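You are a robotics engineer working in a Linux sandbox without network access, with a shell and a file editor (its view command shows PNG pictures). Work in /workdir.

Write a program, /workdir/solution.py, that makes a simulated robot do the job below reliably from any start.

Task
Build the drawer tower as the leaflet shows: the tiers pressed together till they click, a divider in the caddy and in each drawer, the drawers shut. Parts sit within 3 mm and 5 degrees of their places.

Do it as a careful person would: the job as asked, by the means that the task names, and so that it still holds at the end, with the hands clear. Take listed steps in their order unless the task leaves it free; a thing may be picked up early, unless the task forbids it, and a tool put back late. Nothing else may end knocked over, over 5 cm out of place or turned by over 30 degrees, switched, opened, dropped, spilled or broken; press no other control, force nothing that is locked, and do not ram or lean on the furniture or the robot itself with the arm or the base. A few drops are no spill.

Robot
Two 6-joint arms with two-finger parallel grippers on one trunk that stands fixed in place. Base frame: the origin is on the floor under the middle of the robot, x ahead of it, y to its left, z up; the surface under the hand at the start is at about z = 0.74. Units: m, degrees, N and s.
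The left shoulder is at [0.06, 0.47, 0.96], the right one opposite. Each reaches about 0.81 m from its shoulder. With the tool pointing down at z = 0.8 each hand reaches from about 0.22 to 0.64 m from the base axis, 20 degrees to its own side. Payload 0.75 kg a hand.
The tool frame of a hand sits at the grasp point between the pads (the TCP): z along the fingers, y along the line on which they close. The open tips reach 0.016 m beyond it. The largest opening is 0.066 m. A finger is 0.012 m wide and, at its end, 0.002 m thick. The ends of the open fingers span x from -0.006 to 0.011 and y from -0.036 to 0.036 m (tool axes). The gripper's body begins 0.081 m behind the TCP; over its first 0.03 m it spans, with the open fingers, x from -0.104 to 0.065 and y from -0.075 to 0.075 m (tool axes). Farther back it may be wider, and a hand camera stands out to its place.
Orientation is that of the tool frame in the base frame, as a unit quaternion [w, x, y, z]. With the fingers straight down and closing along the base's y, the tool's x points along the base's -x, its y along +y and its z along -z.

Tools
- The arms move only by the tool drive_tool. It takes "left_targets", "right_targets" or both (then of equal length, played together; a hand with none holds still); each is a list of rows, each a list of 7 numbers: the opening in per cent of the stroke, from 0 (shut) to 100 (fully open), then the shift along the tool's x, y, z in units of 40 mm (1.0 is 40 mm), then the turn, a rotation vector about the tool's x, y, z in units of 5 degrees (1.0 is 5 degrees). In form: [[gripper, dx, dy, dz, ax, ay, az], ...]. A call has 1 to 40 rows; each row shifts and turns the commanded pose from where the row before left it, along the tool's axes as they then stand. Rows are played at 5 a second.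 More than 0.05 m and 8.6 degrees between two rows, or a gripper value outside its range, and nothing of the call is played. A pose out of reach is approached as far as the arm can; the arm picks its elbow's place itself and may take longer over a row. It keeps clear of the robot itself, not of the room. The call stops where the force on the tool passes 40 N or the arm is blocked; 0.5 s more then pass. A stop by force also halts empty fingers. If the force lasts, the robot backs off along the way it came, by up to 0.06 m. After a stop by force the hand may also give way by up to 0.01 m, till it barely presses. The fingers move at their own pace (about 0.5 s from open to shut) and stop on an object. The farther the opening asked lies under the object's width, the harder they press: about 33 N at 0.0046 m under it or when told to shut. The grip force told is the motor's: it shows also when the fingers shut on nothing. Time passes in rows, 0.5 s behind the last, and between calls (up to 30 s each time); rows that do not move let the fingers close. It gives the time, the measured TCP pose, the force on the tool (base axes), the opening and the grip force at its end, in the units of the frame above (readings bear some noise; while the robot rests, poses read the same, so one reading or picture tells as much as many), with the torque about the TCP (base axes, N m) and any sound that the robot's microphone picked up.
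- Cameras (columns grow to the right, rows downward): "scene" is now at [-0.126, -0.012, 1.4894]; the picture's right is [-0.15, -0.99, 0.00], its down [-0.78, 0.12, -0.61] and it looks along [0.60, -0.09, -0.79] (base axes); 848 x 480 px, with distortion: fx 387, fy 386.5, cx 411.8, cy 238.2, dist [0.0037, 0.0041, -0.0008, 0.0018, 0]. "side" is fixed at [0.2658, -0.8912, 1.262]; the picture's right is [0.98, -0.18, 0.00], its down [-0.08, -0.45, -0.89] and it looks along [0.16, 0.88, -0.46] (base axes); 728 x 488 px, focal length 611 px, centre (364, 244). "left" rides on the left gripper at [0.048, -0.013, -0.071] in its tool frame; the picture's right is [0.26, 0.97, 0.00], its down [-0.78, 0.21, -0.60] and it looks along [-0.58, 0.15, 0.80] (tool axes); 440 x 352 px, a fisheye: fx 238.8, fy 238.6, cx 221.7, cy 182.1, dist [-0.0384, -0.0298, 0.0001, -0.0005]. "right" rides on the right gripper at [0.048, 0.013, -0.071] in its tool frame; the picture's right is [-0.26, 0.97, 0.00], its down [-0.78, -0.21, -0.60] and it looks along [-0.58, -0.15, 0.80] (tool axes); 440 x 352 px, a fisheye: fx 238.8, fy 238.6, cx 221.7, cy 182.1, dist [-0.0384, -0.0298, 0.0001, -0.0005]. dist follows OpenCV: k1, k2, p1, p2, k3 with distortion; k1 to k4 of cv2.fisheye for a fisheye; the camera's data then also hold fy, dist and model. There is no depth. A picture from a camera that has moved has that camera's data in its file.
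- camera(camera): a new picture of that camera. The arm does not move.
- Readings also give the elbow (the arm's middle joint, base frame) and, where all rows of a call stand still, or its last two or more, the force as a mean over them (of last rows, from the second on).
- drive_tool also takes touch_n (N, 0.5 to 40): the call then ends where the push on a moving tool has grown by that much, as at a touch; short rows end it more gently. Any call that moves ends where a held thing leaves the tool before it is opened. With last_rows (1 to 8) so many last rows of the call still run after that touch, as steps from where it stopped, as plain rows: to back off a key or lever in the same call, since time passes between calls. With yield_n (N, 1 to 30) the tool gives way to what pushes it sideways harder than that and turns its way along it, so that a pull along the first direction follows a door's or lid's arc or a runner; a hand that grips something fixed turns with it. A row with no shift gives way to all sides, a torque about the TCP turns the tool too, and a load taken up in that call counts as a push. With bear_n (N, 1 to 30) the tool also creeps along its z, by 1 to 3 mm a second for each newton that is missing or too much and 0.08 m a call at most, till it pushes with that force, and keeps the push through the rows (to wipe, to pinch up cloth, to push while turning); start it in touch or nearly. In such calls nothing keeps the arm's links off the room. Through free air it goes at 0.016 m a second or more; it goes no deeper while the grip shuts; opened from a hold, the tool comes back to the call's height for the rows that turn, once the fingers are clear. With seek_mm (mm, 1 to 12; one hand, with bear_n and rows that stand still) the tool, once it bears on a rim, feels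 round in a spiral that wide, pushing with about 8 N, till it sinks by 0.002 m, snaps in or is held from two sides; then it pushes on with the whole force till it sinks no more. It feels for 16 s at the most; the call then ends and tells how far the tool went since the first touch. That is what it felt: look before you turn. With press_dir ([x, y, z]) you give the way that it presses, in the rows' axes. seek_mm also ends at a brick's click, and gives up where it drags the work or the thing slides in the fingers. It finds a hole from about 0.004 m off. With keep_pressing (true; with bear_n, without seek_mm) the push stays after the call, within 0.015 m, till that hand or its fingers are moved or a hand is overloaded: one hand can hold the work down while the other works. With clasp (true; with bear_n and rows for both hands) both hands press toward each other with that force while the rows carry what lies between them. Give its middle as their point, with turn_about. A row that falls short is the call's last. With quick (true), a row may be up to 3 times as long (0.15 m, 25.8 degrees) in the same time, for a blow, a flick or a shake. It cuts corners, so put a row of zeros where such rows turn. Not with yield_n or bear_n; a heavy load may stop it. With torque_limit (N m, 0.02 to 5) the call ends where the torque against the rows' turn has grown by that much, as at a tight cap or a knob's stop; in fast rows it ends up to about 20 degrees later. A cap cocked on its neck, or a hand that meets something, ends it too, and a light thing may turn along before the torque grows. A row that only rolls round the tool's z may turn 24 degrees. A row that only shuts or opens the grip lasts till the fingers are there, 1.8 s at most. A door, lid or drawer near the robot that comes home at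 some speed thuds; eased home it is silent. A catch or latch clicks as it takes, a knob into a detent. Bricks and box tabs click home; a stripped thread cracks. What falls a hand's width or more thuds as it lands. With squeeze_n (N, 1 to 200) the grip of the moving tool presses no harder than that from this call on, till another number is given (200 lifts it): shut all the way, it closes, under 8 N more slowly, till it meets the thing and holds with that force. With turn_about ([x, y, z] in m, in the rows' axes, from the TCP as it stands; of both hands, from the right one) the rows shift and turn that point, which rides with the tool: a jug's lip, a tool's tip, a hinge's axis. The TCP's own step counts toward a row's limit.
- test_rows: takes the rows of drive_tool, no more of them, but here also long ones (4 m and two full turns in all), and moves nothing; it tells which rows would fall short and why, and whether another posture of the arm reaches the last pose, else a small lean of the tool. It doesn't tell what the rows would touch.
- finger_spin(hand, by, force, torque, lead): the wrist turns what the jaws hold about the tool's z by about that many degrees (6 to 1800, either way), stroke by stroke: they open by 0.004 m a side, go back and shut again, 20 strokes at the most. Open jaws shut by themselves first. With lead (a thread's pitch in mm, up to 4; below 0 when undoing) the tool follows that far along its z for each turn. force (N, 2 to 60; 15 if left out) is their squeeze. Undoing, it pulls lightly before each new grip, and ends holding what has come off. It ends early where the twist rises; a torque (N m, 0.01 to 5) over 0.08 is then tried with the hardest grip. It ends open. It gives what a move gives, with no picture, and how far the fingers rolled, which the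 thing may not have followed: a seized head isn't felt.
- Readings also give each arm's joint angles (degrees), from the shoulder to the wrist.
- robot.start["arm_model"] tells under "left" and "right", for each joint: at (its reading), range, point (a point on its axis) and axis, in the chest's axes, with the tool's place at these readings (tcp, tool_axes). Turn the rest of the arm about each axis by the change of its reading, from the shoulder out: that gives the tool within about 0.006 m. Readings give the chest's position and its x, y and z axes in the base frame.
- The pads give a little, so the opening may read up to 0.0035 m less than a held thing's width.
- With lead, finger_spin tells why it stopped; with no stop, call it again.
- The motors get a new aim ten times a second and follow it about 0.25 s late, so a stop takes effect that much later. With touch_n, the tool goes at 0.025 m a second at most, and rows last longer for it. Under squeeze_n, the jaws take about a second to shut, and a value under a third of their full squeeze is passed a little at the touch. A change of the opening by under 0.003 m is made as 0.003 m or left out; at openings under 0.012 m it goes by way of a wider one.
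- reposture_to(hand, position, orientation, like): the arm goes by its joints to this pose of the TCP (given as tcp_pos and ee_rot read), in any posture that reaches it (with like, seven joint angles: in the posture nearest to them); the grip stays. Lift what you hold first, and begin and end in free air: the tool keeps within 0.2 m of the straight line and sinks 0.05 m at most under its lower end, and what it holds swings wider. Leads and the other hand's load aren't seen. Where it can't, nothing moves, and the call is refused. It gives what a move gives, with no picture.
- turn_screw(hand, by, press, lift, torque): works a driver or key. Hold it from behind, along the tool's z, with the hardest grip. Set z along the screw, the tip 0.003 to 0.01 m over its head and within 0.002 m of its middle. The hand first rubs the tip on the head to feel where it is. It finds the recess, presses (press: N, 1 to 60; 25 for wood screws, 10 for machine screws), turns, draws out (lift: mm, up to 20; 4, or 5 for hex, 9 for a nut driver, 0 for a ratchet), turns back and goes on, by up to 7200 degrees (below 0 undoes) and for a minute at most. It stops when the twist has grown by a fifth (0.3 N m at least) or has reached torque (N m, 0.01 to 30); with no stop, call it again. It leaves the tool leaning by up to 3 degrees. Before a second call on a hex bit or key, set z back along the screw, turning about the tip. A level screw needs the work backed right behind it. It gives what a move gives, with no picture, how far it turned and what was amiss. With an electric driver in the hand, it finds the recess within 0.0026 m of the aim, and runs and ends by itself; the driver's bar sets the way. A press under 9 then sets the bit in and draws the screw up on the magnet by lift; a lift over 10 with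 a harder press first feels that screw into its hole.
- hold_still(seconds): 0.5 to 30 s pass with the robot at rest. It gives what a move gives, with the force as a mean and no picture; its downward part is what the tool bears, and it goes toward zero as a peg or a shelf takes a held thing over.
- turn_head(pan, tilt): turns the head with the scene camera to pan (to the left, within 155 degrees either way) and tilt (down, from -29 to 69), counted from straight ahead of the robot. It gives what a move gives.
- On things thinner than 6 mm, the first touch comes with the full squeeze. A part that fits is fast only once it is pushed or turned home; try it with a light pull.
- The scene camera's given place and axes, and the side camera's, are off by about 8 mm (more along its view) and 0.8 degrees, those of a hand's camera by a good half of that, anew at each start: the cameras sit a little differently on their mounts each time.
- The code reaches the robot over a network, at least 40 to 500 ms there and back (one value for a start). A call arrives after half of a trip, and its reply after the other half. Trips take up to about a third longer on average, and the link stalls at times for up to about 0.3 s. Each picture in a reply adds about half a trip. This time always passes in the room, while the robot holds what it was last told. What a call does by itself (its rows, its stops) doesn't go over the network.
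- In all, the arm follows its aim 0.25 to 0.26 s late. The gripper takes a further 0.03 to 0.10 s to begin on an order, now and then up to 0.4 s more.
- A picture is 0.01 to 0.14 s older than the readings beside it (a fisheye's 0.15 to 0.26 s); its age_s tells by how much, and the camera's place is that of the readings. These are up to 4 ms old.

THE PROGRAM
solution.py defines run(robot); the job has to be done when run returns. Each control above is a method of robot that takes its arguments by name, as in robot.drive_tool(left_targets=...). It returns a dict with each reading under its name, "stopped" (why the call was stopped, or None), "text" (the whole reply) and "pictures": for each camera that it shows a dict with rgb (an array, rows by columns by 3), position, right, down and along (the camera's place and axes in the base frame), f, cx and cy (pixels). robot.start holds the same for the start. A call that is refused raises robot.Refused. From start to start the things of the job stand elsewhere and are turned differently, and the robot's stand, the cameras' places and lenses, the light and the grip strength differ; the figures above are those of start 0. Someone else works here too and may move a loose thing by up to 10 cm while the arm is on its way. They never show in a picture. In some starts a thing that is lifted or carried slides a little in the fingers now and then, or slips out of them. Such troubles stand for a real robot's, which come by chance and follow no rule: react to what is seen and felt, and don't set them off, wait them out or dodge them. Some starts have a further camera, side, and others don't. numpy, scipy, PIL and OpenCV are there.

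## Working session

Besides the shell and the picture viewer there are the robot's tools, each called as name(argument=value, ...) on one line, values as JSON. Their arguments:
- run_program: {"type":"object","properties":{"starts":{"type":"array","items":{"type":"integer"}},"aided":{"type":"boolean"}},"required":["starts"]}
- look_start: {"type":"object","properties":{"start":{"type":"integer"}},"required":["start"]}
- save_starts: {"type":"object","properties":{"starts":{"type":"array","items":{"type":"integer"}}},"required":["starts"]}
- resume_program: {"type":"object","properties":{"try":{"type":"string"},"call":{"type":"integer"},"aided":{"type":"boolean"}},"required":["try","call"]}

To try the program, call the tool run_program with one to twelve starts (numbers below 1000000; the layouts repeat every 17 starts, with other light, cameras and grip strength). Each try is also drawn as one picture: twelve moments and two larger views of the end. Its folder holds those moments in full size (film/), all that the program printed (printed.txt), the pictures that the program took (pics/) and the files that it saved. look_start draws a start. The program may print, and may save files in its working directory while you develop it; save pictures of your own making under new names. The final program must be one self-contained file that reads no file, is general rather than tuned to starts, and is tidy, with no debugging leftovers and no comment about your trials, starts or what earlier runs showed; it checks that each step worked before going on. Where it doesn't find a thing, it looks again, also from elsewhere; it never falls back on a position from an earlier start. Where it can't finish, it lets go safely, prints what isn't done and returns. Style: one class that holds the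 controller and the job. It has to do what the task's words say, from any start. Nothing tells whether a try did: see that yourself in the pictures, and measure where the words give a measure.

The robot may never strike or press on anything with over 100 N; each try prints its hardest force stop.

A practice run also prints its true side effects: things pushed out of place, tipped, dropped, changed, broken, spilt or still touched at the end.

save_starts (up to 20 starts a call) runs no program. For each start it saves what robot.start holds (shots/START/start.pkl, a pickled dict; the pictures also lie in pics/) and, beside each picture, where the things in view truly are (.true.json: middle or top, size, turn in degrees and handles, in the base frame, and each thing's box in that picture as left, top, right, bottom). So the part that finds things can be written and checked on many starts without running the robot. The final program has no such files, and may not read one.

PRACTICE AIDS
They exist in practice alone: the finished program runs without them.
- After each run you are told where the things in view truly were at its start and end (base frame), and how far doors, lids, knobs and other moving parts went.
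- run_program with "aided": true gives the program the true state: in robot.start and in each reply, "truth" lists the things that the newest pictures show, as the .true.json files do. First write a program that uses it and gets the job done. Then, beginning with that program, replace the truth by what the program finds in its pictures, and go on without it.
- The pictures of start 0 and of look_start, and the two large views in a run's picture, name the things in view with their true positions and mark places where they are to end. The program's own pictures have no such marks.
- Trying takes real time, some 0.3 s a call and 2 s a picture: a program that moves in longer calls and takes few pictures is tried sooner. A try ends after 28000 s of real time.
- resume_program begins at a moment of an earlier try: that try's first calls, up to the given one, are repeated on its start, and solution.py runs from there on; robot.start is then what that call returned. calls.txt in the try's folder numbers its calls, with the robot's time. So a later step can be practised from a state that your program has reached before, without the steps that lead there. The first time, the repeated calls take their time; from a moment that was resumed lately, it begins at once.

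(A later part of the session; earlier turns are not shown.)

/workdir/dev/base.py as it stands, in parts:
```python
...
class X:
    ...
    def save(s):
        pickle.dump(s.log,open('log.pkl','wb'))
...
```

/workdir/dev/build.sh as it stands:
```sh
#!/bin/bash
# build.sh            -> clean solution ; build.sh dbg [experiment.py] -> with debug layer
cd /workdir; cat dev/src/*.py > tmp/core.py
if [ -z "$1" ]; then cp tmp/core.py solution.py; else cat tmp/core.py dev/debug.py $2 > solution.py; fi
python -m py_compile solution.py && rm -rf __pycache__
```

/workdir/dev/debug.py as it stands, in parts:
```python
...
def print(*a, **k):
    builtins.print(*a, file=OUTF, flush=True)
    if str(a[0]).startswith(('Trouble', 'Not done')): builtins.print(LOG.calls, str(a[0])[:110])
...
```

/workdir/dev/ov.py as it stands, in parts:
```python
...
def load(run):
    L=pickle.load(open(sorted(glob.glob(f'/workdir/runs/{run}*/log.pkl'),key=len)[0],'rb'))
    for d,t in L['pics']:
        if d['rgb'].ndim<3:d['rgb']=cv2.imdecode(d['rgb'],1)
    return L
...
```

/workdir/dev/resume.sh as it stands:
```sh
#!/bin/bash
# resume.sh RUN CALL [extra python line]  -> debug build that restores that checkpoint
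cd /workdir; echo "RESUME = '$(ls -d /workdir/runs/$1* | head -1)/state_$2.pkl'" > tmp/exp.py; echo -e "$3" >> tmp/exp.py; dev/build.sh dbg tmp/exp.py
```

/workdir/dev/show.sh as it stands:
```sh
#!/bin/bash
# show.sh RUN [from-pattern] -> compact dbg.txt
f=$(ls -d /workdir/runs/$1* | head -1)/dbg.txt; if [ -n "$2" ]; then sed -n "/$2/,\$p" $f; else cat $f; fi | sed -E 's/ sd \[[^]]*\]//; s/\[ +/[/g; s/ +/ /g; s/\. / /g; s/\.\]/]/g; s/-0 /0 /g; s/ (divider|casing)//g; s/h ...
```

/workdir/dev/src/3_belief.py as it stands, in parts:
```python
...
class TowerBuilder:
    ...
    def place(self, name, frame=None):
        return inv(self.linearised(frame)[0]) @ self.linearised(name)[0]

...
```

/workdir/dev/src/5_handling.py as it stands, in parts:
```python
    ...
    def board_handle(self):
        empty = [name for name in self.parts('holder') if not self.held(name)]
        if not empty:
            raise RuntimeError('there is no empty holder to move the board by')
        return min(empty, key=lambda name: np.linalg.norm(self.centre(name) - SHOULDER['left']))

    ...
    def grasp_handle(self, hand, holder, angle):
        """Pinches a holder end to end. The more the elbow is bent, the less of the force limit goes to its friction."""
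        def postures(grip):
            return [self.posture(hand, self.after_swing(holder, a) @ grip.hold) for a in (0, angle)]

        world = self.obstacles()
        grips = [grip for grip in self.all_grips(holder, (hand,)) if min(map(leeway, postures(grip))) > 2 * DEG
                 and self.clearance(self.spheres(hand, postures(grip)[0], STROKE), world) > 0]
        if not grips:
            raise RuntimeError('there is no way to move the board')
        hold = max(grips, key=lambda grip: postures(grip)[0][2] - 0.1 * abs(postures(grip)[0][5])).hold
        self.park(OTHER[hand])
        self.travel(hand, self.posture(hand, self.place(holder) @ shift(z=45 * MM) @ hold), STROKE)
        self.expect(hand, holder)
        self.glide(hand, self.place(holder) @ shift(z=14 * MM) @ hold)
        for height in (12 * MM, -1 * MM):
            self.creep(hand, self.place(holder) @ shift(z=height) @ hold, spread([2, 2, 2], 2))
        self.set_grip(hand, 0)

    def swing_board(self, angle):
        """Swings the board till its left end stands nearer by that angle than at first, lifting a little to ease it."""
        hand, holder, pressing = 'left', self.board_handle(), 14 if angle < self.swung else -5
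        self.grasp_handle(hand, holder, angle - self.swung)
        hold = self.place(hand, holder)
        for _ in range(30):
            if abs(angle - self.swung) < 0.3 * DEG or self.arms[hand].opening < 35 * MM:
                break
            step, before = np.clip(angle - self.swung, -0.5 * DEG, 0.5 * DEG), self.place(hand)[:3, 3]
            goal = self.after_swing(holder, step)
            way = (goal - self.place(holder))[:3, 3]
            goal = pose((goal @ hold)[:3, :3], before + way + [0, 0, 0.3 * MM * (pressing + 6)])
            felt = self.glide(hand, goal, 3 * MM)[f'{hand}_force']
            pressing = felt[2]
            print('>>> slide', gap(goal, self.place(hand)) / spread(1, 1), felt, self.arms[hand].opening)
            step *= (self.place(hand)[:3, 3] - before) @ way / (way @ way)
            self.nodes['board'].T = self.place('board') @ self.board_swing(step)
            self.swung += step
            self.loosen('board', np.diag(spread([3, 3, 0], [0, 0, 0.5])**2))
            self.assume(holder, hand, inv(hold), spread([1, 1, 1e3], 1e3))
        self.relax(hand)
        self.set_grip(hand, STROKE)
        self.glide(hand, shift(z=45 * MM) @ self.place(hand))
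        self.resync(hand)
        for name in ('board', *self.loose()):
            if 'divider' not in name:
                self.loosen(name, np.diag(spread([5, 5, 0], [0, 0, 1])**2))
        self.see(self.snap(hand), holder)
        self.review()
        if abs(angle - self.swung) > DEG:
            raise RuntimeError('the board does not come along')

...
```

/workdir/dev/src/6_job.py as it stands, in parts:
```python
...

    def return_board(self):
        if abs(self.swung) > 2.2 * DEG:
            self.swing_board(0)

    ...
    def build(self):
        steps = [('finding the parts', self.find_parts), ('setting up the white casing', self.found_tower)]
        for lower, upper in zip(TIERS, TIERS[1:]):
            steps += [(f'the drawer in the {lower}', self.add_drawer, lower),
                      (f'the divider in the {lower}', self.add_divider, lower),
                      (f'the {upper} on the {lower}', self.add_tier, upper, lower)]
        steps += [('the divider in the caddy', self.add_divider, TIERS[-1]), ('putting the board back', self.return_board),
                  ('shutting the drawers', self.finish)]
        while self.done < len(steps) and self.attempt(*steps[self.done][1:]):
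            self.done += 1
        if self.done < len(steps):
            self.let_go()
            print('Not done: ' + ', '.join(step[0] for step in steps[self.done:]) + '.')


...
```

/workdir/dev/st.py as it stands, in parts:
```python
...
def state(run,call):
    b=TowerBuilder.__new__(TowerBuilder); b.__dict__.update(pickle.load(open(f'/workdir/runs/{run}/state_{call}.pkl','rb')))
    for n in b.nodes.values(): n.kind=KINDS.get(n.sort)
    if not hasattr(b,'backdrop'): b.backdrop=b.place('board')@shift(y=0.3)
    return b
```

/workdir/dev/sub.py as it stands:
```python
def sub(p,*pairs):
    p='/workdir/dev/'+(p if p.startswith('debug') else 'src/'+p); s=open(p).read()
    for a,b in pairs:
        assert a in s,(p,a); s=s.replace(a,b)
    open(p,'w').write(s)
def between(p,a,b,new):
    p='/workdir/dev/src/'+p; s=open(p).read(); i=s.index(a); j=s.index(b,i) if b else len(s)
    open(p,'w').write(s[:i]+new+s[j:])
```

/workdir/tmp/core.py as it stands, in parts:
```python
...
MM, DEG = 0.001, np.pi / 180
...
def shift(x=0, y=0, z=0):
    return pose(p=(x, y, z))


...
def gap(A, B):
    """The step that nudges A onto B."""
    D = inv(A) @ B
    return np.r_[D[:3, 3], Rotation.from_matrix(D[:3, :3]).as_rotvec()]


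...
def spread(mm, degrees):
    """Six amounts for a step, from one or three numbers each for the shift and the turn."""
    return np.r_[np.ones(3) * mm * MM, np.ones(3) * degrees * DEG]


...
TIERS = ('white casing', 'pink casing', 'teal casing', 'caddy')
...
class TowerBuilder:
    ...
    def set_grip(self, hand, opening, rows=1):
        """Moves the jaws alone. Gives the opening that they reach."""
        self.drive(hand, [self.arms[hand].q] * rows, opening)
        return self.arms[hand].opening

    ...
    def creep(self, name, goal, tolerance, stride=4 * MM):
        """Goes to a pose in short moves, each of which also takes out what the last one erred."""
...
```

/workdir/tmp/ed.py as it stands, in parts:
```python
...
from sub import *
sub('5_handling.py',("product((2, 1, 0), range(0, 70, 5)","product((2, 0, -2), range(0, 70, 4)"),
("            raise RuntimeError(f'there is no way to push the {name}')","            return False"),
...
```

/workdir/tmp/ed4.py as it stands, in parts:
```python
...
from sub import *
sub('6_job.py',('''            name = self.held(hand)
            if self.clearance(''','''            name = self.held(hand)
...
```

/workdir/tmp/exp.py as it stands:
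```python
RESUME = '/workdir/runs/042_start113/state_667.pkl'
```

View /workdir/runs/043_start113/film.png

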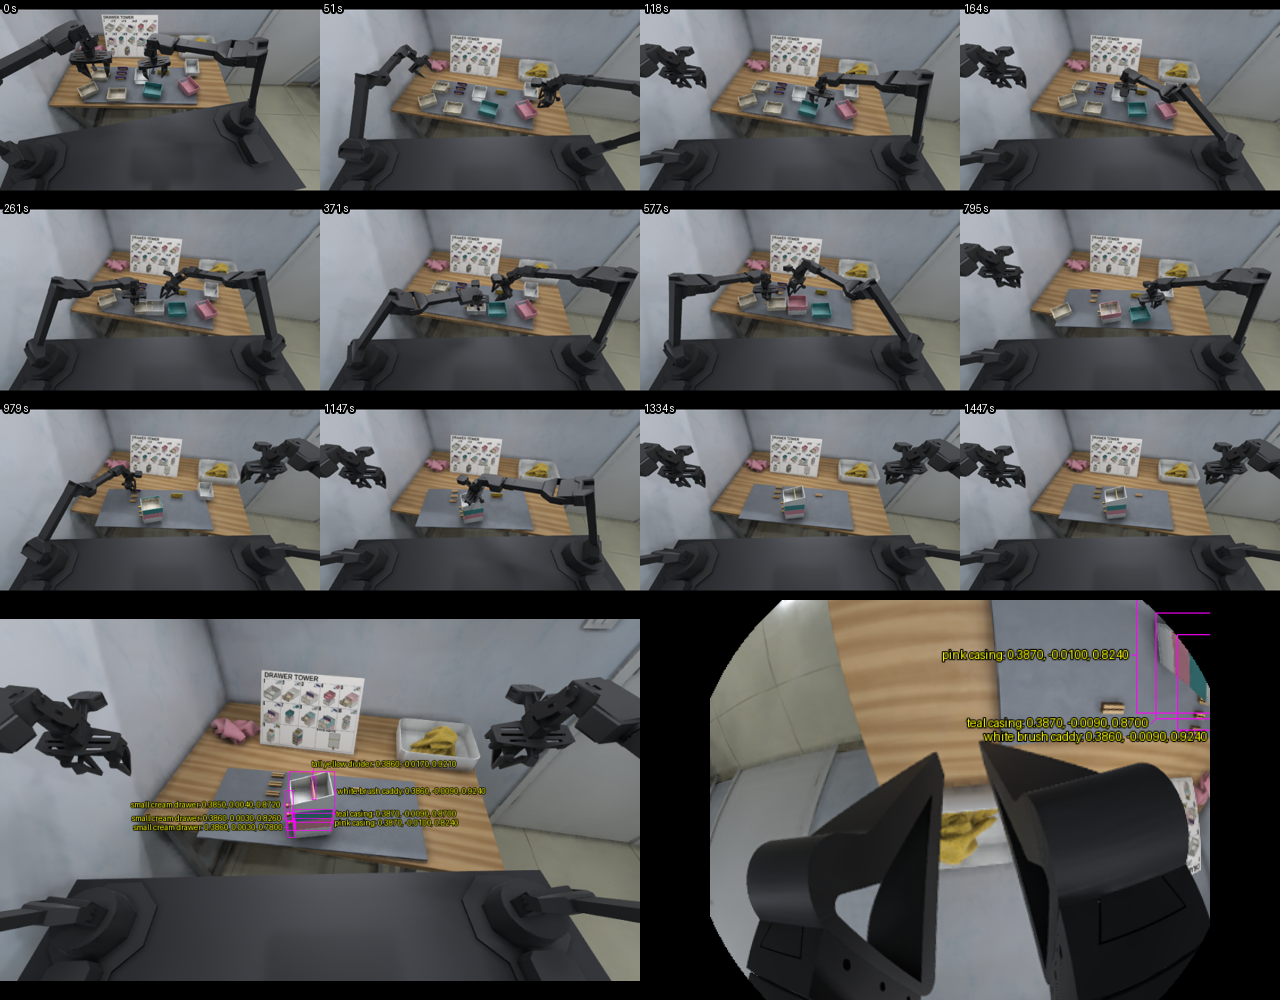

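```bash
cd /workdir && cat > tmp/e.py <<'EOF'
import sys; sys.path.insert(0,'dev')
from sub import *
sub('5_handling.py',
('''        """Swings the board till its left end stands nearer by that angle than at first, lifting a little to ease it."""
        hand, holder, pressing = 'left', self.board_handle(), 14 if angle < self.swung else -5
        self.grasp_handle(hand, holder, angle - self.swung)
        hold = self.place(hand, holder)
        for _ in range(30):
            if abs(angle - self.swung) < 0.3 * DEG or self.arms[hand].opening < 35 * MM:
                break
''','''        """Swings the board till its left end stands nearer by that angle than at first, lifting a little to ease it.

        Away from the robot it goes only as far as the stretching arm takes it without strain.
        """
        hand, holder, away = 'left', self.board_handle(), angle < self.swung
        self.grasp_handle(hand, holder, angle - self.swung)
        hold, felt = self.place(hand, holder), (0, 0, 5 if away else -5)
        for _ in range(30):
            if abs(angle - self.swung) < 0.3 * DEG or away and np.hypot(*felt[:2]) > 27:
                break
'''),
('''0.3 * MM * (pressing + 6)])''','''0.3 * MM * (felt[2] + 6)])'''),
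('''            pressing = felt[2]
            print('>>> slide', gap(goal, self.place(hand)) / spread(1, 1), felt, self.arms[hand].opening)
''','''            print('>>> slide', gap(goal, self.place(hand)) / spread(1, 1), felt, self.arms[hand].opening)
            if self.arms[hand].opening < 35 * MM:
                break
'''),
('''        if abs(angle - self.swung) > DEG:
            raise RuntimeError('the board does not come along')''','''        if angle - self.swung > DEG:
            raise RuntimeError('the board does not come along')'''),
('''            self.creep(hand, self.place(holder) @ shift(z=height) @ hold, spread([2, 2, 2], 2))
        self.set_grip(hand, 0)
''','''            self.creep(hand, self.place(holder) @ shift(z=height) @ hold, spread([2, 2, 2], 2))
        if self.set_grip(hand, 0) < 35 * MM:
            raise RuntimeError(f'the fingers have missed the {holder}')
'''))
EOF
python tmp/e.py && dev/resume.sh 042_start104 643 && sed -n 1,60p dev/src/3_belief.py
```

```text
# ---------------------------------------------------------------- the controller and the job

PARTS = {'white casing': 1, 'caddy': 1, 'pink casing': 1, 'teal casing': 1, 'drawer': 3,
         'purple divider': 3, 'yellow divider': 1}
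TIERS = ('white casing', 'pink casing', 'teal casing', 'caddy')
BASE = TIERS[0]
TRIES = 8
FAIR_FIT, GOOD_FIT = 0.42, 0.5
CLEAR_LEAD = 0.12              # how much better a box has to fit one way round than the other
PINCH_OPEN, RELEASE_OPEN, REGRIP_OPEN = 28 * MM, 16 * MM, 8 * MM
OUT, AJAR = 128 * MM, 22 * MM  # how far a drawer stands out before it enters, and when it is let go
SITE, LANE = np.array([[[-64, -70], [64, 78]], [[-60, -214], [60, -58]]]) * MM  # kept free, in the tower's axes
SLOT = {'shut drawer': np.array([1, 30.5, 43.5]) * MM, 'caddy': np.array([8, 42.5, 51]) * MM}  # y, top of ribs, rim above


class TowerBuilder:
    """Keeps a belief about the arms, cameras and parts, moves the arms by it, and does the leaflet's steps."""

    def __init__(self, robot):
        self.robot = robot
        self.covariance = np.zeros((0, 0))
        self.nodes = {}
        self.arms = {}
        self.head = pose()
        self.site = self.backdrop = None
        self.done = self.troubles = self.clicks = self.swung = 0
        for hand in HANDS:
            q = self.read_joints(robot.start, hand)
            self.arms[hand] = Record(q=q, aim=q, way=np.zeros(6), slack=SLACK, grip=STROKE,
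                                     opening=robot.start[f'{hand}_opening'], bias=np.zeros(12), slots=self.extend(np.r_[OFFSET, WANDER]))
            mount = inv(chain(hand, q)[0]) @ prepare(robot.start['pictures'][hand]).read
            self.add(f'{hand} camera', hand, mount, spread(4, 0.5))
        self.add('scene camera', 'head', pose(), spread(9, 0.8))

    # ------------------------------------------------------------ belief: a tree of poses with one covariance

    def extend(self, deviations):
        n = len(self.covariance)
        self.covariance = np.pad(self.covariance, (0, len(deviations)))
        self.covariance[n:, n:] = np.diag(deviations**2)
        return slice(n, n + len(deviations))

    def add(self, name, parent, T, deviations, kind=None):
        """Enters a thing at the pose T in its parent's axes, forgetting all that was known of it."""
        slots = self.nodes[name].slots if name in self.nodes else self.extend(deviations)
        self.covariance[slots] = self.covariance[:, slots] = 0
        self.covariance[slots, slots] = np.diag(deviations**2)
        self.nodes[name] = Record(parent=parent, T=T, slots=slots, kind=KINDS.get(kind), sort=kind, sure=True, lead=1)

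    def linearised(self, name):
        """A thing's pose in the base frame, and how it moves with the errors of the belief."""
        if name in self.nodes:
            node = self.nodes[name]
            T, J = self.linearised(node.parent)
            T = T @ node.T
            J[:, node.slots] += adjoint(T)
            return T, J
        J = np.zeros((6, len(self.covariance)))
```

resume_program(try="042_start104", call=643, aided=true)

```text
start 104: the program ran to its end; ended at 1256 s after 55 calls; force stops 0; side effects: none; picture: runs/044_start104/film.png
truly, at the start (base frame, m): small cream drawer middle [0.378, 0.095, 0.773], turned -124.0 degrees; low purple divider middle [0.536, 0.103, 0.767], turned -104.0 degrees; small cream drawer middle [0.465, 0.338, 0.773], turned 25.0 degrees; low purple divider middle [0.582, 0.092, 0.767], turned -104.0 degrees; small cream drawer middle [0.613, 0.228, 0.773], turned -102.0 degrees; low purple divider middle [0.629, 0.08, 0.767], turned -104.0 degrees; tall yellow divider middle [0.51, -0.21, 0.776], turned -104.0 degrees; pink casing middle [0.286, -0.363, 0.778], turned -122.0 degrees; teal casing middle [0.326, -0.151, 0.778], turned 170.0 degrees; white brush caddy middle [0.5, -0.425, 0.786], turned -144.0 degrees; grey work board middle [0.46, -0.038, 0.752], turned -104.0 degrees; white casing middle [0.504, -0.049, 0.778], turned -104.0 degrees
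truly, at the end (base frame, m): small cream drawer middle [0.336, -0.02, 0.78], turned 171.0 degrees; low purple divider middle [0.334, -0.033, 0.777], turned -9.0 degrees; small cream drawer middle [0.334, -0.019, 0.872], turned 170.0 degrees; low purple divider middle [0.334, -0.033, 0.823], turned -10.0 degrees; small cream drawer middle [0.336, -0.019, 0.826], turned 170.0 degrees; low purple divider middle [0.332, -0.032, 0.87], turned -9.0 degrees; tall yellow divider middle [0.331, -0.039, 0.921], turned 170.0 degrees; pink casing middle [0.333, -0.032, 0.823], turned 170.0 degrees; teal casing middle [0.333, -0.032, 0.87], turned 170.0 degrees; white brush caddy middle [0.332, -0.031, 0.924], turned 170.0 degrees
```

```bash
cd /workdir && W=190 dev/show.sh 044_start104
```

```text
== return_board []: call 643 t 0
 c646 p0 f0 scene white: ok 0.76/134 s6 [-0.5 0 -0.3 0.1 0.2 0 ] 
- c646 swing_board []
 c648 p1 f1 left H-purple 2: ok 0.74/68 s3 [2.1 1.4 0.2 0.2 0 0.6] 
>>> slide [-6.13 -1.55 -0.9 0.38 -0.25 -0.26] [-13.4, 11.3, 10.8] 0.0499
>>> slide [-7.21 -1.47 0.43 0.23 -0.8 -0.34] [-13.3, 9.9, -1.1] 0.0499
>>> slide [-0.59 0.56 1.93 -0.23 -0.17 0.1 ] [-15.2, 12.0, 9.2] 0.0499
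>>> slide [-5.19 -0.65 1.08 0.16 -0.66 -0.14] [-10.3, 4.3, -8.2] 0.0499
>>> slide [0.38 0.55 -0.7 -0.08 -0.15 0.2 ] [-14.8, 10.5, 4.1] 0.0499
>>> slide [-1.62 0.41 2.53 -0.03 0.12 0.31] [-14.5, 10.7, -0.6] 0.0499
>>> slide [-2.09 0.06 0.12 0.26 -0.09 0.34] [-13.1, 9.7, -0.6] 0.0499
>>> slide [-2.3 -0.35 0.37 0.18 -0.06 0.3 ] [-13.9, 9.3, -1.7] 0.0499
>>> slide [-3.46 -0.65 -1.22 0.32 -0.65 0.08] [-23.7, 19.3, 4.0] 0.0499
 c667 p2 f2 left H-purple 2: ok 0.77/66 s1 [0.7 0.1 1.1 0 0.1 -0.2] 
 c669 p3 f3 scene white: ok 0.75/131 s1 [0.1 0.5 -0.2 0 0.1 -0.1] 
== finish []: call 669 t 1184.6
 c670 p4 f4 scene white: ok 0.76/131 s1 [-0.2 0 -0.1 0 0 0 ] 
- c670 finish []
 c672 p5 f5 left white: ok 0.57/317 0.57/316 s9 [-1.7 -0.7 -0.7 -0.2 -0.2 0.1] T [2.2 1.9 1.9] -0.2 1.0/1
>>> ajar {'drawer 1': np.float64(-0.00023437757228547684), 'drawer 2': np.float64(0.002634986773694198), 'drawer 3': np.float64(-2.7279918551920135e-05)}
- c672 push_knob []
- c680 push_knob []
- c687 push_knob []
 c697 p6 f10 left white: ok 0.62/312 0.62/312 s4 [-2.7 3 -1 0 -0.2 -1.9] T [1.8 -0.4 1.9] -0.5 1.0/1
>>> ajar {'drawer 1': np.float64(6.0237637214244355e-05), 'drawer 2': np.float64(0.00013952338548492427), 'drawer 3': np.float64(-1.6917493398133088e-05)}
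== end: call 698 t 1255.9
cpu 6.966545075000001 pics 7
```

View /workdir/runs/044_start104/film.png

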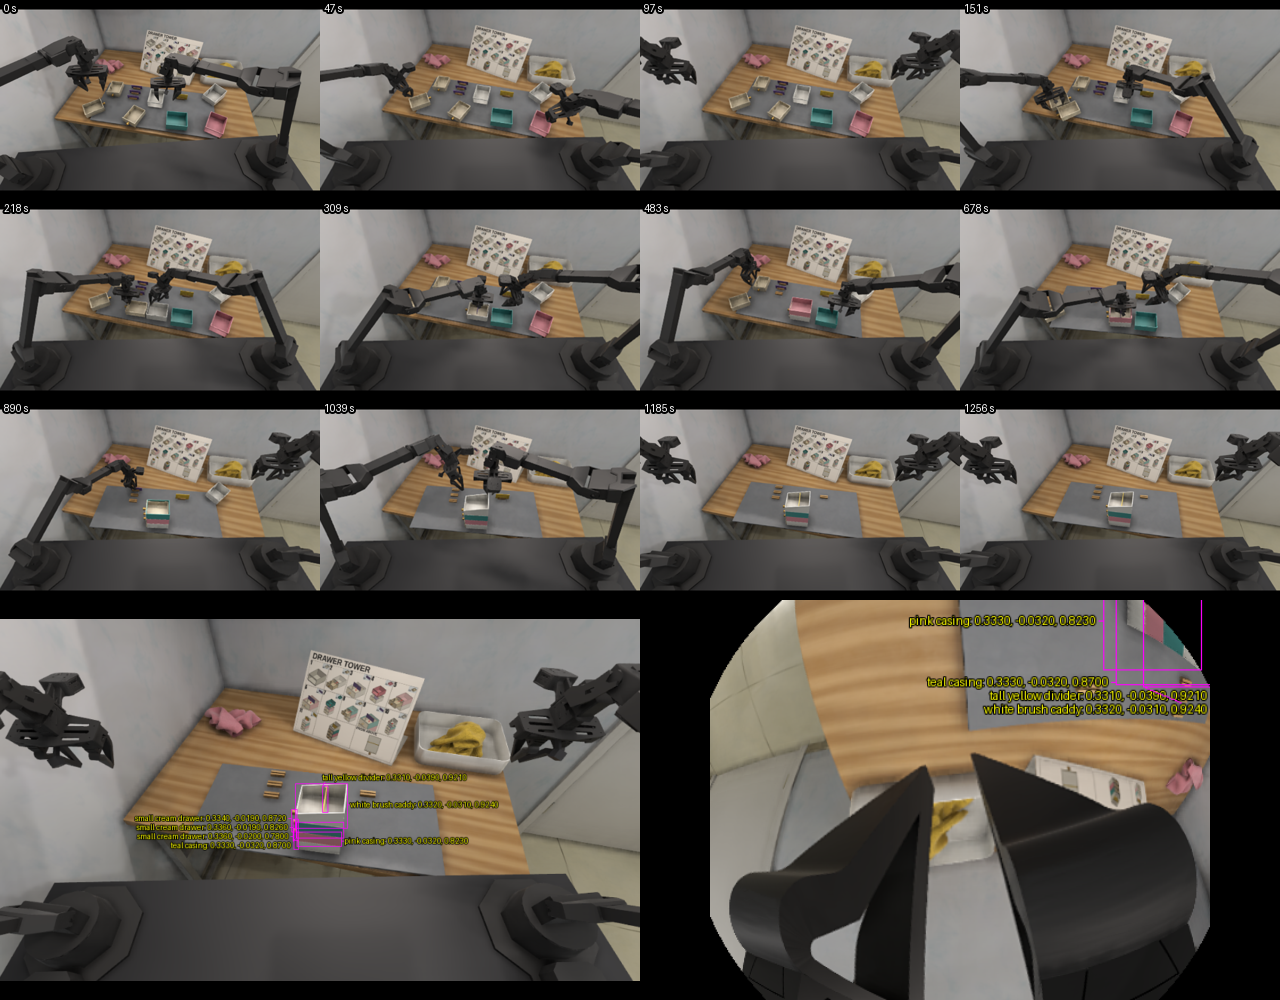

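```bash
cd /workdir && cat dev/st.py; grep -n "BOARD_DRAG\|^BOARD" dev/src/*.py | head; cat > tmp/b.py <<'EOF'
import sys,glob,re; sys.path.insert(0,'dev')
from st import *
import numpy as np
for first,last in (('042_start104','044_start104'),('042_start113','043_start113')):
    cs=lambda r: sorted(int(re.findall(r'state_(\d+)',f)[0]) for f in glob.glob(f'runs/{r}*/state_*.pkl'))
    B0=state(first,cs(first)[1]).place('board')
    for r in (first,last):
        prev=None
        for c in cs(r)[1:]:
            b=state(r,c); B=b.place('board'); d=(B-B0)[:2,3]*1e3
            line=(round(b.swung*57.3,1))
            if line!=prev: print(r,c,np.round(d),line)
            prev=line
EOF
python tmp/b.py; for r in runs/04[012]_*; do echo $r $(grep -E 'left white casing: ok' $r/dbg.txt | grep -o '[0-9.]*/[0-9]*$' | tail -3); done
```

```text
import sys,pickle,glob; sys.path.insert(0,'/workdir/tmp')
from core import *
np.set_printoptions(precision=1,suppress=True,linewidth=200)
def state(run,call):
    b=TowerBuilder.__new__(TowerBuilder); b.__dict__.update(pickle.load(open(f'/workdir/runs/{run}/state_{call}.pkl','rb')))
    for n in b.nodes.values(): n.kind=KINDS.get(n.sort)
    if not hasattr(b,'backdrop'): b.backdrop=b.place('board')@shift(y=0.3)
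    return b
dev/src/1_geometry.py:256:BOARD = np.array([0.37, 0.165])
dev/src/1_geometry.py:257:BOARD_TOP, BOARD_THICKNESS = 0.753, 13 * MM
dev/src/1_geometry.py:258:BOARD_DRAG = 0.276  # the mean distance from the board's middle at which the table's friction acts
dev/src/5_handling.py:95:        pivot = pose(p=-lever * BOARD_DRAG**2 / (lever @ lever))
042_start104 30 [0. 0.] 0.0
042_start104 392 [-46.  22.] 6.5
042_start104 664 [-27.  11.] 3.7
042_start104 730 [-29.  11.] 3.6
042_start104 809 [-10.   3.] 3.3
044_start104 669 [-28.  12.] 3.7
042_start113 30 [0. 0.] 0.0
042_start113 409 [-53.  27.] 7.9
042_start113 700 [ -54. -252.] 3.5
043_start113 691 [-22.  11.] 3.7
043_start113 709 [-23.  11.] 3.6
043_start113 735 [9. 5.] 0.8
runs/040_start87
runs/040_start89
runs/040_start96
runs/041_start87
runs/041_start96
runs/042_start102
runs/042_start103
runs/042_start104
runs/042_start105
runs/042_start106
runs/042_start112
runs/042_start113
runs/042_start114
runs/042_start115
runs/042_start116
runs/042_start117
runs/042_start118
```

```bash
cd /workdir && ls runs/044_start104/ runs/044_start104/film runs/044_start104/pics | head -60; cat shots/0/pics/*scene*.true.json | python -c "
import json,sys
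d=json.load(sys.stdin)
for t in (d['things'] if isinstance(d,dict) else d):
    if 'board' in t['name']: print(t)
print([k for k in d] if isinstance(d,dict) else '')"; for r in runs/042_*; do echo $r $(grep -E 'white casing: ok.* T |swing_board' $r/dbg.txt | sed -E 's/.*swing_board.*/S/; s/.*\/([0-9]*)$/\1/' | tr -d '\n'); done
```

```text
runs/044_start104/:
calls.txt
dbg.txt
film
film.png
log.pkl
pics
printed.txt
solution.py
state_643.pkl
state_669.pkl
state_698.pkl

runs/044_start104/film:
00_0s.png
01_47s.png
02_97s.png
03_151s.png
04_218s.png
05_309s.png
06_483s.png
07_678s.png
08_890s.png
09_1039s.png
10_1185s.png
11_1256s.png

runs/044_start104/pics:
697_right.json
697_right.png
700_scene.json
700_scene.png
702_left.json
702_left.png
721_left.json
721_left.png
723_scene.json
723_scene.png
724_scene.json
724_scene.png
726_left.json
726_left.png
752_left.json
752_left.png
{'name': 'grey work board', 'centre': [0.43, -0.02, 0.752], 'size': [0.74, 0.33, 0.025], 'yaw': -102.0, 'tilt': 0, 'foot_top_z': [0.74, 0.765], 'box': [204, 186, 541, 310]}
['time_s', 'things']
runs/042_start102 000000000000000000000000000000000000000000000000000000000S000000000000000000000000000S00000000
runs/042_start103 000000000000000000000000000000000000000000000000000000000S000000000000001111111111111111111111111S1S111111111
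runs/042_start104 0000000000000000000000000000000000S0000000000000000000000000000000000001111111111111S1S1S11S11S0000S0000S
runs/042_start105 000000000000000000000000000000000000000000000000000000000000000000000000000000000000000000000000
runs/042_start106 000000000000000000000000000000000000000000000000000000000000000000000000S000000000000000000000000000S000000000
runs/042_start112 00000000000000000000000000000000000000000000000000000000S00000000000000000000000000000000000000
runs/042_start113 0000000000000000000000000000000000000S0000000000000000000000000000000000001111111111111S
runs/042_start114 000000000000000000000000000000000000000S00000000000000000000000000000000000000001111111111111111111S1S11S11S11S11S11S01111111111
runs/042_start115 0000000000000000000000000000000000000000000000000000000S000000000000000000000000000S00000000
runs/042_start116 00000000000000000000000000000000000000000000000000000000000000000000000000000000000000000000000000000000000000000000000000000000000000000000000000
runs/042_start117 00000000000000000000000000000000000000000000000000000000000000S000000000000000111111111111S00000000
runs/042_start118 000000000000000000000000000000000000000000000000000000000000000000000000000000000000000000000000000000000
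```

```bash
cd /workdir && python -c "
from PIL import Image
import glob
fs=sorted(glob.glob('shots/*/pics/*side.png'))[:4]; print(fs)
o=Image.new('RGB',(1456,976))
for i,f in enumerate(fs): o.paste(Image.open(f),(728*(i%2),488*(i//2)))
o.save('tmp/sides.png')"
```

```text
['shots/0/pics/000_side.png', 'shots/1/pics/000_side.png', 'shots/10/pics/000_side.png', 'shots/11/pics/000_side.png']
```

View /workdir/tmp/sides.png

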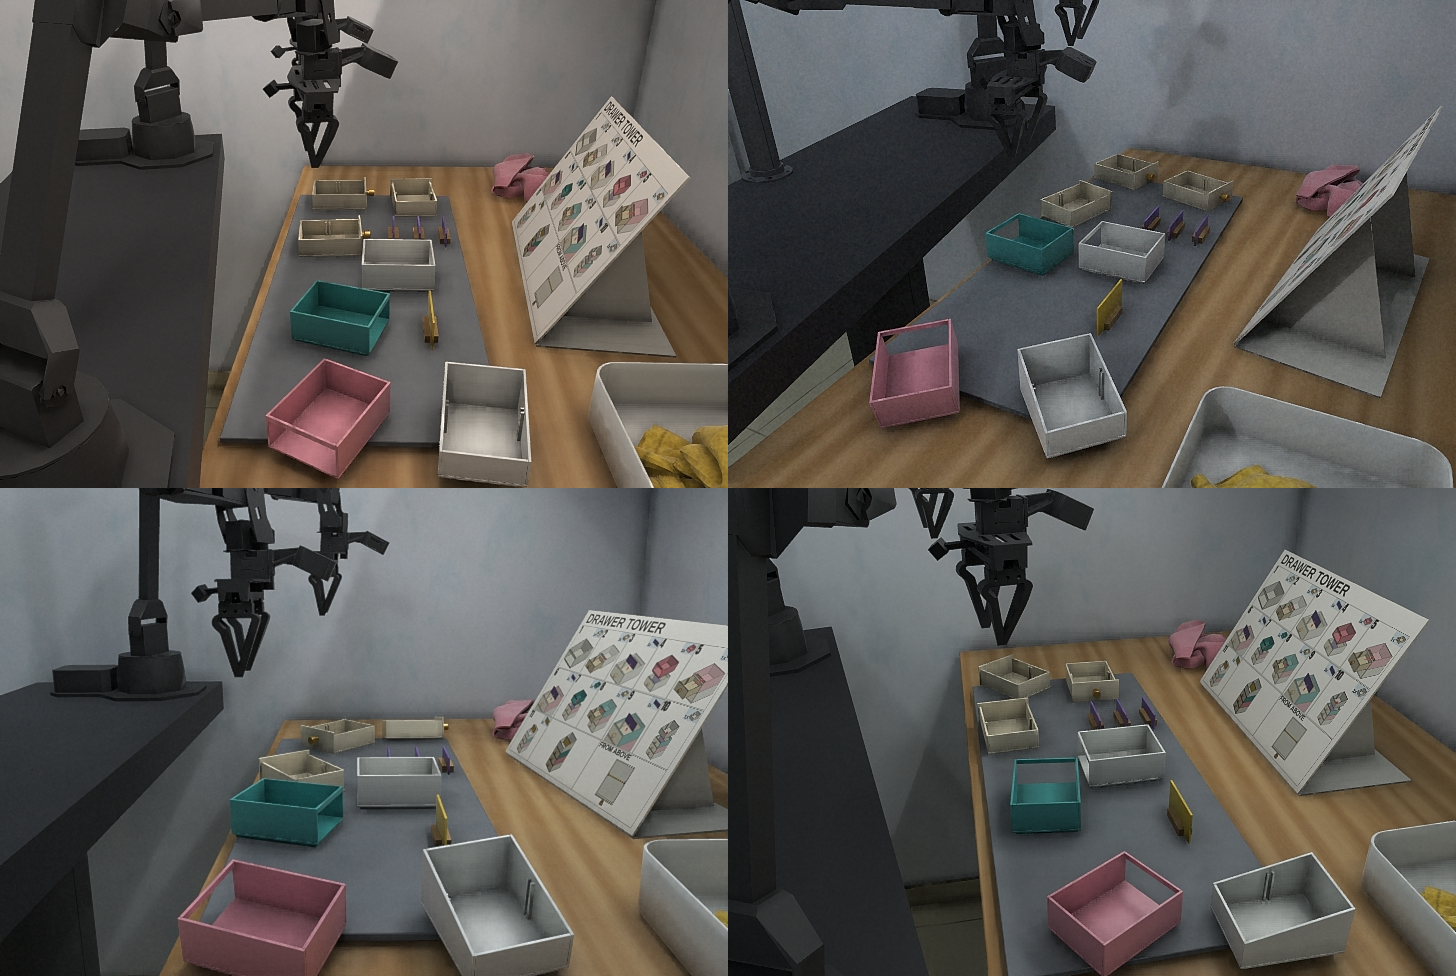

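```bash
cd /workdir && for s in 103 104 113 114 117; do echo "--$s"; grep -E '^== |^- c[0-9]* (pick|press|swing)|white casing: ok.* T ' runs/042_start$s/dbg.txt | sed -E 's/^== ([a-z_]*) \[.?([a-z]*).*/\n\1-\2 /; s/^- c[0-9]* (pick|press|swing).*/ \1 /; s/.*\/([0-9]*)$/\1/' | tr -d '\n' | sed 's/add_/ | /g' | sed 's/.*tier-pink/tier-pink/' | cut -c1-420; echo; done; python - <<'EOF'
import sys,glob,re; sys.path.insert(0,'dev')
from st import *
for s in (102,103,104,106,112,113,114,115,117):
    r=f'042_start{s}'
    cs=sorted(int(re.findall(r'state_(\d+)',f)[0]) for f in glob.glob(f'runs/{r}/state_*.pkl'))
    b=max((state(r,c) for c in cs[1:]),key=lambda b:b.swung)
    print(s,round(b.swung*57.3,1),{n:np.round(b.place(n,'board')[:2,3]*1e3) for n in ('white casing','caddy','teal casing')})
EOF
```

```text
--103
tier-pink  pick 0 press  | drawer-pink  pick 0000000 | divider-pink  pick 00000000000000 | tier-teal  pick 0 press  | drawer-teal  pick  pick 0000000 | divider-teal  swing  pick 00000000000000 | tier-caddy  pick 1 press  | divider-caddy  pick 111111111111111111111111return_board-  swing == get_clear: call 700 t 1380.51 swing 1finish- 1== get_clear: call 754 t 1519.91 press == get_clear: call 774 t 1562.21 press == ge

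--104
tier-pink  pick 0 press  | drawer-pink  pick  pick 0000000 | divider-pink  swing  pick 00000000000000 | tier-teal  pick 0 press  | drawer-teal  pick 0000000 | divider-teal  pick 00000000000000 | tier-caddy  pick 1 press  | divider-caddy  pick 111111111111return_board-  swing == get_clear: call 664 t 1174.01 swing == get_clear: call 687 t 1217.71 swing == get_clear: call 706 t 1256.811 swing == get_clear: call 730 t 1

--113
tier-pink  pick 0 press  | drawer-pink  pick  pick 000000000 | divider-pink  swing  pick 00000000000000 | tier-teal  pick 0 press  | drawer-teal  pick 0000000 | divider-teal  pick 00000000000000 | tier-caddy  pick 1 press  | divider-caddy  pick 111111111111return_board-  swing == get_clear: call 700 t 1321.0== get_clear: call 704 t 1326.0== get_clear: call 708 t 1331.0== get_clear: call 712 t 1336.3== get_clear: call

--114
tier-pink  pick 0== get_clear: call 211 t 450.90 pick 0 press  | drawer-pink  pick 0000000 | divider-pink  swing  pick 00000000000000 | tier-teal  pick 0 press  | drawer-teal  pick 00000000000 | divider-teal  pick 00000000000000 | tier-caddy  pick == get_clear: call 571 t 1130.2== get_clear: call 572 t 1132.7== get_clear: call 573 t 1135.411 press  | divider-caddy  pick 111== get_clear: call 628 t 1254.81111111111111

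--117
tier-pink  pick 0 press  | drawer-pink  pick 000000000000 | divider-pink  pick 00000000000000 | tier-teal  pick 0 press  | drawer-teal  pick 0000000 | divider-teal  swing  pick 00000000000000 | tier-caddy  pick 0 press  | divider-caddy  pick 111111111111return_board-  swing finish- 0== get_clear: call 681 t 1225.20 press == get_clear: call 703 t 1267.00 press == get_clear: call 723 t 1305.20 press == get_clear: call 

102 3.2 {'white casing': array([ 35., -90.]), 'caddy': array([406., 135.]), 'teal casing': array([ 36., -90.])}
103 4.0 {'white casing': array([  9., -90.]), 'caddy': array([358., 121.]), 'teal casing': array([  8., -90.])}
104 6.5 {'white casing': array([  4., -90.]), 'caddy': array([381., 128.]), 'teal casing': array([173., -95.])}
106 3.7 {'white casing': array([ 17., -87.]), 'caddy': array([332.,  90.]), 'teal casing': array([ 17., -87.])}
112 2.0 {'white casing': array([ 40., -72.]), 'caddy': array([382., 118.]), 'teal casing': array([ 41., -72.])}
113 7.9 {'white casing': array([-27., -81.]), 'caddy': array([367., 133.]), 'teal casing': array([163., -74.])}
114 6.0 {'white casing': array([ 62., -90.]), 'caddy': array([310., 205.]), 'teal casing': array([217.,  27.])}
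115 2.3 {'white casing': array([ -1., -86.]), 'caddy': array([367., 158.]), 'teal casing': array([ -1., -86.])}
117 4.5 {'white casing': array([ 83., -89.]), 'caddy': array([311., 179.]), 'teal casing': array([ 83., -89.])}
```

```bash
cd /workdir && cat > tmp/e.py <<'EOF'
import sys; sys.path.insert(0,'dev')
from sub import *
sub('6_job.py',
('''        steps += [('the divider in the caddy', self.add_divider, TIERS[-1]), ('putting the board back', self.return_board),
                  ('shutting the drawers', self.finish)]
''','''        steps.insert(-1, ('putting the board back', self.return_board))
        steps += [('the divider in the caddy', self.add_divider, TIERS[-1]), ('shutting the drawers', self.finish)]
'''),
('''    def return_board(self):
        if abs(self.swung) > 2.2 * DEG:''','''    def return_board(self):
        """Pushes a board that overhangs the table back, while the caddy still weighs down its far side."""
        if self.swung > 2.2 * DEG:'''))
EOF
python tmp/e.py && grep '^== add_tier' runs/042_start113/dbg.txt
```

```text
== add_tier ['pink casing', 'white casing']: call 192 t 397.2
== add_tier ['teal casing', 'pink casing']: call 409 t 780.3
== add_tier ['caddy', 'teal casing']: call 564 t 1060.7
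```

```bash
cd /workdir && dev/resume.sh 042_start113 564
```

```text
(no output)
```

resume_program(try="042_start113", call=564, aided=true)

```text
start 113: the program ran to its end; ended at 1388 s after 167 calls; force stops 0; side effects: none; picture: runs/045_start113/film.png
truly, at the start (base frame, m): small cream drawer middle [0.415, 0.148, 0.773], turned 171.0 degrees; low purple divider middle [0.564, 0.112, 0.767], turned -102.0 degrees; small cream drawer middle [0.484, 0.336, 0.773], turned -157.0 degrees; low purple divider middle [0.611, 0.102, 0.767], turned -102.0 degrees; small cream drawer middle [0.616, 0.248, 0.773], turned -14.0 degrees; low purple divider middle [0.658, 0.092, 0.767], turned -102.0 degrees; tall yellow divider middle [0.549, -0.202, 0.776], turned -102.0 degrees; pink casing middle [0.385, -0.339, 0.778], turned 107.0 degrees; teal casing middle [0.396, -0.095, 0.778], turned 159.0 degrees; white brush caddy middle [0.543, -0.416, 0.786], turned -103.0 degrees; grey work board middle [0.493, -0.032, 0.752], turned -102.0 degrees; white casing middle [0.537, -0.041, 0.778], turned -102.0 degrees
truly, at the end (base frame, m): small cream drawer middle [0.417, -0.007, 0.781], turned 179.0 degrees; low purple divider middle [0.417, -0.02, 0.778], turned -1.0 degrees; small cream drawer middle [0.417, -0.007, 0.873], turned 179.0 degrees; low purple divider middle [0.417, -0.021, 0.825], turned -1.0 degrees; small cream drawer middle [0.417, -0.007, 0.827], turned 179.0 degrees; low purple divider middle [0.417, -0.02, 0.871], turned -1.0 degrees; tall yellow divider middle [0.416, -0.028, 0.922], turned 179.0 degrees; pink casing middle [0.417, -0.02, 0.825], turned 179.0 degrees; teal casing middle [0.417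, -0.02, 0.871], turned 179.0 degrees; white brush caddy middle [0.417, -0.02, 0.925], turned 179.0 degrees
```

```bash
cd /workdir && W=150 dev/show.sh 045_start113 | grep -vE 'yellow|rel ' | cut -c1-130
```

```text
== return_board []: call 564 t 0
 c566 p0 f0 scene white: ok 0.71/107 s2 [-0.5 -1 -0.1 0.1 0 -0.1] 
 c566 p0 f1 scene caddy: ok 0.71/43 s0 [0 -0.1 0.1 0 0 0 ] T [-4.5 0.1 -1.1] -0.1 0.5/0
- c566 swing_board []
 c568 p1 f2 left H-purple 2: ok 0.75/62 s0 [0.1 -0.2 1.6 0 0.1 0.2] 
>>> slide [-5.81 -1.49 -0.85 0.34 -0.39 -0.39] [-20.8, 15.8, 15.6] 0.0498
>>> slide [-6.64 -1.35 1.57 0.13 -1.05 -0.39] [-10.9, 7.1, -7.9] 0.0498
>>> slide [0.38 0.59 0.28 -0.03 0.25 -0.19] [-16.9, 11.9, 10.3] 0.0498
>>> slide [-3.9 -0.79 1.29 -0.06 -0.57 -0.08] [-7.7, 6.1, -12.1] 0.0502
>>> slide [2.68 1.22 0.68 -0.14 0.44 0.21] [-15.8, 12.2, 7.4] 0.0498
>>> slide [-4.53 -0.9 0.57 0.28 -0.66 -0.07] [-8.3, 3.5, -10.9] 0.0498
>>> slide [2.49 1.36 0.33 0 0.06 0.35] [-11.4, 8.2, 1.8] 0.0498
>>> slide [-2.9 -0.63 0.48 0.23 -0.09 0.19] [-14.3, 10.2, 0.8] 0.0498
>>> slide [-2.26 0.23 0.38 -0.01 -0.12 0.25] [-14.4, 9.9, -1.9] 0.0498
>>> slide [-1.31 -0.3 0.74 0 -0.01 0.36] [-14.1, 9.9, -2.0] 0.0498
>>> slide [-2.03 -0.28 -0.42 0.05 -0.06 0.4 ] [-13.2, 8.4, -1.6] 0.0498
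>>> slide [-0.82 -0.07 0.59 0.18 -0.25 0.46] [-12.4, 9.9, -3.9] 0.0498
>>> slide [-0.46 -0.1 0.01 -0.29 -0.1 0.3 ] [-16.7, 9.4, -2.7] 0.0502
>>> slide [-1.02 -0.19 0.38 -0.01 -0.31 0.4 ] [-14.3, 12.1, -3.5] 0.0498
>>> slide [-0.48 0.06 0.44 -0.04 0.32 0.44] [-14.9, 11.7, -3.4] 0.0498
>>> slide [-0.52 0.45 0.82 0.09 0.25 0.33] [-15.4, 13.1, -2.8] 0.0498
>>> slide [-1.26 -0.5 -0.44 -0.06 -0.32 0.23] [-16.2, 12.7, -2.5] 0.0502
>>> slide [-0.78 0.13 0.28 0.2 -0.13 0.31] [-14.1, 10.3, -3.4] 0.0502
>>> slide [-0.06 0.17 0.32 0.09 -0.13 0.09] [-15.4, 11.7, -4.3] 0.0502
 c596 p2 f3 left H-purple 2: ok 0.75/70 s1 [-1.5 -0.4 1.1 0 0 -0.8] 
 c598 p3 f4 scene white: ok 0.68/109 s0 [1 -0.8 0.1 0 0 -0.3] 
 c598 p3 f5 scene caddy: ok 0.72/40 s0 [1.9 -4 0.2 0 0 -0.8] T [-5.7 -0.4 0.1] -0.8 0.6/0
== add_tier ['caddy', 'teal']: call 598 t 1118.6
 c599 p4 f6 scene white: ok 0.68/109 s0 [0.1 -0.1 0 0 0 0 ] 
 c599 p4 f7 scene caddy: ok 0.72/40 s0 [0 -0.1 0.2 0 0 -0.1] T [-5.8 -0.4 0.2] -0.9 0.6/0
- c599 stack ['caddy', 'teal']
- c599 pick ['caddy']
 c601 p5 f8 right caddy: ok 0.85/121 s8 [-0.5 -2.5 -0.7 -0.7 0 0.9] T [-5 -0.3 0.2] -0.3 0.5/0
 c603 p6 f9 right caddy: ok 0.85/151 s4 [-0.8 1.3 1.2 0 0.1 0 ] T [-4.4 -0.3 0.1] -0.2 0.4/0
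 c613 p7 f10 left white: ok 0.69/145 0.69/145 s1 [0.7 -1.2 -0.5 -0.3 0 0.2] T [-4.9 0 -1.3] -0.1 0.2/0
 c615 p8 f12 left caddy: ok 0.71/116 0.71/116 s2 [-0.9 0.2 -1 0.8 -0.1 0.1] T [-4.7 1.1 -0.9] -0.1 0.7/1
- c615 align ['caddy', 'teal']
 c618 p9 f14 left caddy: ok 0.70/112 0.71/113 s1 [0.2 0.8 -0.7 0.2 -0.1 -0.2] T [-3.8 0.2 -0.5] -0.5 2.4/3
- c618 align ['caddy', 'teal']
 c625 p10 f16 left caddy: ok 0.73/108 s2 [0.3 -0.2 -0.3 0.1 -0.2 0 ] T [-4 0.7 -1.2] -0.1 3.1/4
- c631 release ['caddy', 'teal']
 c634 p11 f17 left caddy: ok 0.76/110 s1 [1.2 2.6 1.1 0.5 0.1 -0.6] T [-4.7 -0.1 -1.5] 0.2 0.5/0
- c634 press ['caddy']
 !! 644 ['heard: snap']
>>> press 19.408819712226876 [10.8, 12.6, 24.6] [0.29 -0.59 -1.5 -0.01 0.26 -0.02]
== add_divider ['caddy']: call 646 t 1205.6
 c648 p12 f18 scene white: ok 0.66/119 s3 [2.2 2.4 -0.2 -0.1 0.1 0.3] 
- c648 fit_divider ['caddy']
 c662 p15 f21 left white: ok 0.69/209 0.69/213 s2 [2.4 -1.7 -0.3 0 -0.2 -0.3] T [-5.6 -0.8 -1.5] 0.5 0.1/0
 c665 p16 f23 left white: ok 0.62/217 0.61/227 s6 [0.1 -0.2 -0.2 -0.1 0 0 ] T [-5.5 -0.9 -1.5] 0.5 0.1/0
 c666 p17 f26 right white: ok 0.72/99 0.72/99 s1 [0.5 1 1.2 0.2 0 -0.1] T [-5.6 -0.9 -1.4] 0.4 0.1/0
 c673 p18 f29 left white: ok 0.66/193 0.65/181 s4 [0.1 -0.1 0 0 0 0 ] T [-5.5 -0.9 -1.4] 0.4 0.1/0
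 c674 p19 f32 right white: ok 0.79/119 s3 [0 1.5 -0.3 0.2 0.1 0.1] T [-5.5 -0.9 -1.3] 0.4 0.1/0
 c681 p20 f34 left white: ok 0.66/191 0.64/200 s2 [0 0 0 0 0 -0] T [-5.5 -0.9 -1.4] 0.4 0.1/0
 c682 p21 f37 right white: ok 0.80/136 s2 [0.3 1.5 -0.6 0.2 0 0 ] T [-5.5 -0.9 -1.3] 0.4 0.1/0
 c689 p22 f39 left white: ok 0.65/204 0.65/204 s7 [-0.6 -1.5 0.2 0 0 0 ] T [-4.9 -0.4 -1.3] 0.4 0.1/0
 c690 p23 f42 right white: ok 0.75/184 s5 [0.5 2.4 -0.8 0.3 -0.1 0.1] T [-4.9 -0.4 -1.3] 0.4 0.1/0
 c699 p24 f44 left white: ok 0.65/208 0.66/208 s5 [-0.5 -0.9 0.1 0 0.1 -0.1] T [-4.6 -0.5 -1.2] -0.7 0.1/0
== finish []: call 699 t 1291.8
 c702 p25 f47 scene white: ok 0.69/121 s3 [0 0 -0.2 0 0.1 0 ] 
- c702 finish []
 c704 p26 f48 left white: ok 0.50/302 0.50/301 s11 [-1.3 -0.4 2 -0.3 -0.1 0.5] T [-5.4 0.2 -1 ] -0.5 0.2/0
>>> ajar {'drawer 1': np.float64(0.0018299152618674597), 'drawer 2': np.float64(0.00017305450303600756), 'drawer 3': np.float64(-3
- c704 push_knob []
- c712 push_knob []
- c719 push_knob []
 c730 p27 f53 left white: ok 0.56/311 0.55/310 s4 [-2.5 0.3 1.4 0.4 -0.3 -1.2] T [-6.9 -1 -1.1] -0.2 0.2/0
>>> ajar {'drawer 1': np.float64(0.00011379218702572969), 'drawer 2': np.float64(0.0002491579062191551), 'drawer 3': np.float64(-0
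== end: call 731 t 1387.4
cpu 13.168460774 pics 28
```

```bash
cd /workdir && cat > dev/verdict.py <<'EOF'
import sys,glob,pickle,numpy as np
for d in sorted(glob.glob(f'/workdir/runs/{sys.argv[1]}*')):
    try: L=pickle.load(open(d+'/log.pkl','rb'))
    except Exception as e: print(d[-12:],'no log'); continue
    things=L['truth']
    if isinstance(things,dict): things=things.get('things',things)
    if isinstance(things,dict): things=[t for v in things.values() for t in (v['things'] if isinstance(v,dict) else v)]
    ref=[t for t in things if 'pink' in t['name']]
    if not ref: print(d[-12:],'no pink'); continue
    ref=ref[0]; a=np.radians(ref['yaw']); R=np.array([[np.cos(a),np.sin(a),0],[-np.sin(a),np.cos(a),0],[0,0,1]])
    want={'drawer':[(0,-13,z) for z in(-44,2,48)],'purple':[(0,0,z) for z in(-46.5,0,46)],'yellow':[(0,8,97)],'teal':[(0,0,46)],'caddy':[(0,0,100)],'white casing':[(0,0,-46.5)]}
    out=[]
    for k,ps in want.items():
        for t in things:
            if k in t['name']:
                p=R@(np.array(t['centre'])-ref['centre'])*1e3; m=180 if 'divider' in t['name'] else 360
                out.append((min(np.linalg.norm(p-q) for q in ps),abs((t['yaw']-ref['yaw']+m/2)%m-m/2),t['tilt'],k))
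    txt=open(d+'/dbg.txt').read()
    print(d[-12:],len(out),'parts; worst %.1f mm (%s)'%(max(out)[0],max(out)[3]),'yaw',max(o[1] for o in out),'tilt',max(o[2] for o in out),'troubles',txt.count('Trouble'),'snaps',txt.count('snap'),'pops',txt.count('pop'),'thuds',txt.count('thud'),'NOT DONE'*('Not done' in txt))
EOF
python dev/verdict.py 04[345]; dev/build.sh dbg
```

```text
043_start113 10 parts; worst 2.0 mm (yellow) yaw 0.0 tilt 1 troubles 2 snaps 0 pops 0 thuds 0 
044_start104 10 parts; worst 1.7 mm (caddy) yaw 1.0 tilt 1 troubles 0 snaps 0 pops 0 thuds 0 
045_start113 10 parts; worst 1.0 mm (purple) yaw 0.0 tilt 0 troubles 0 snaps 1 pops 0 thuds 0 
```

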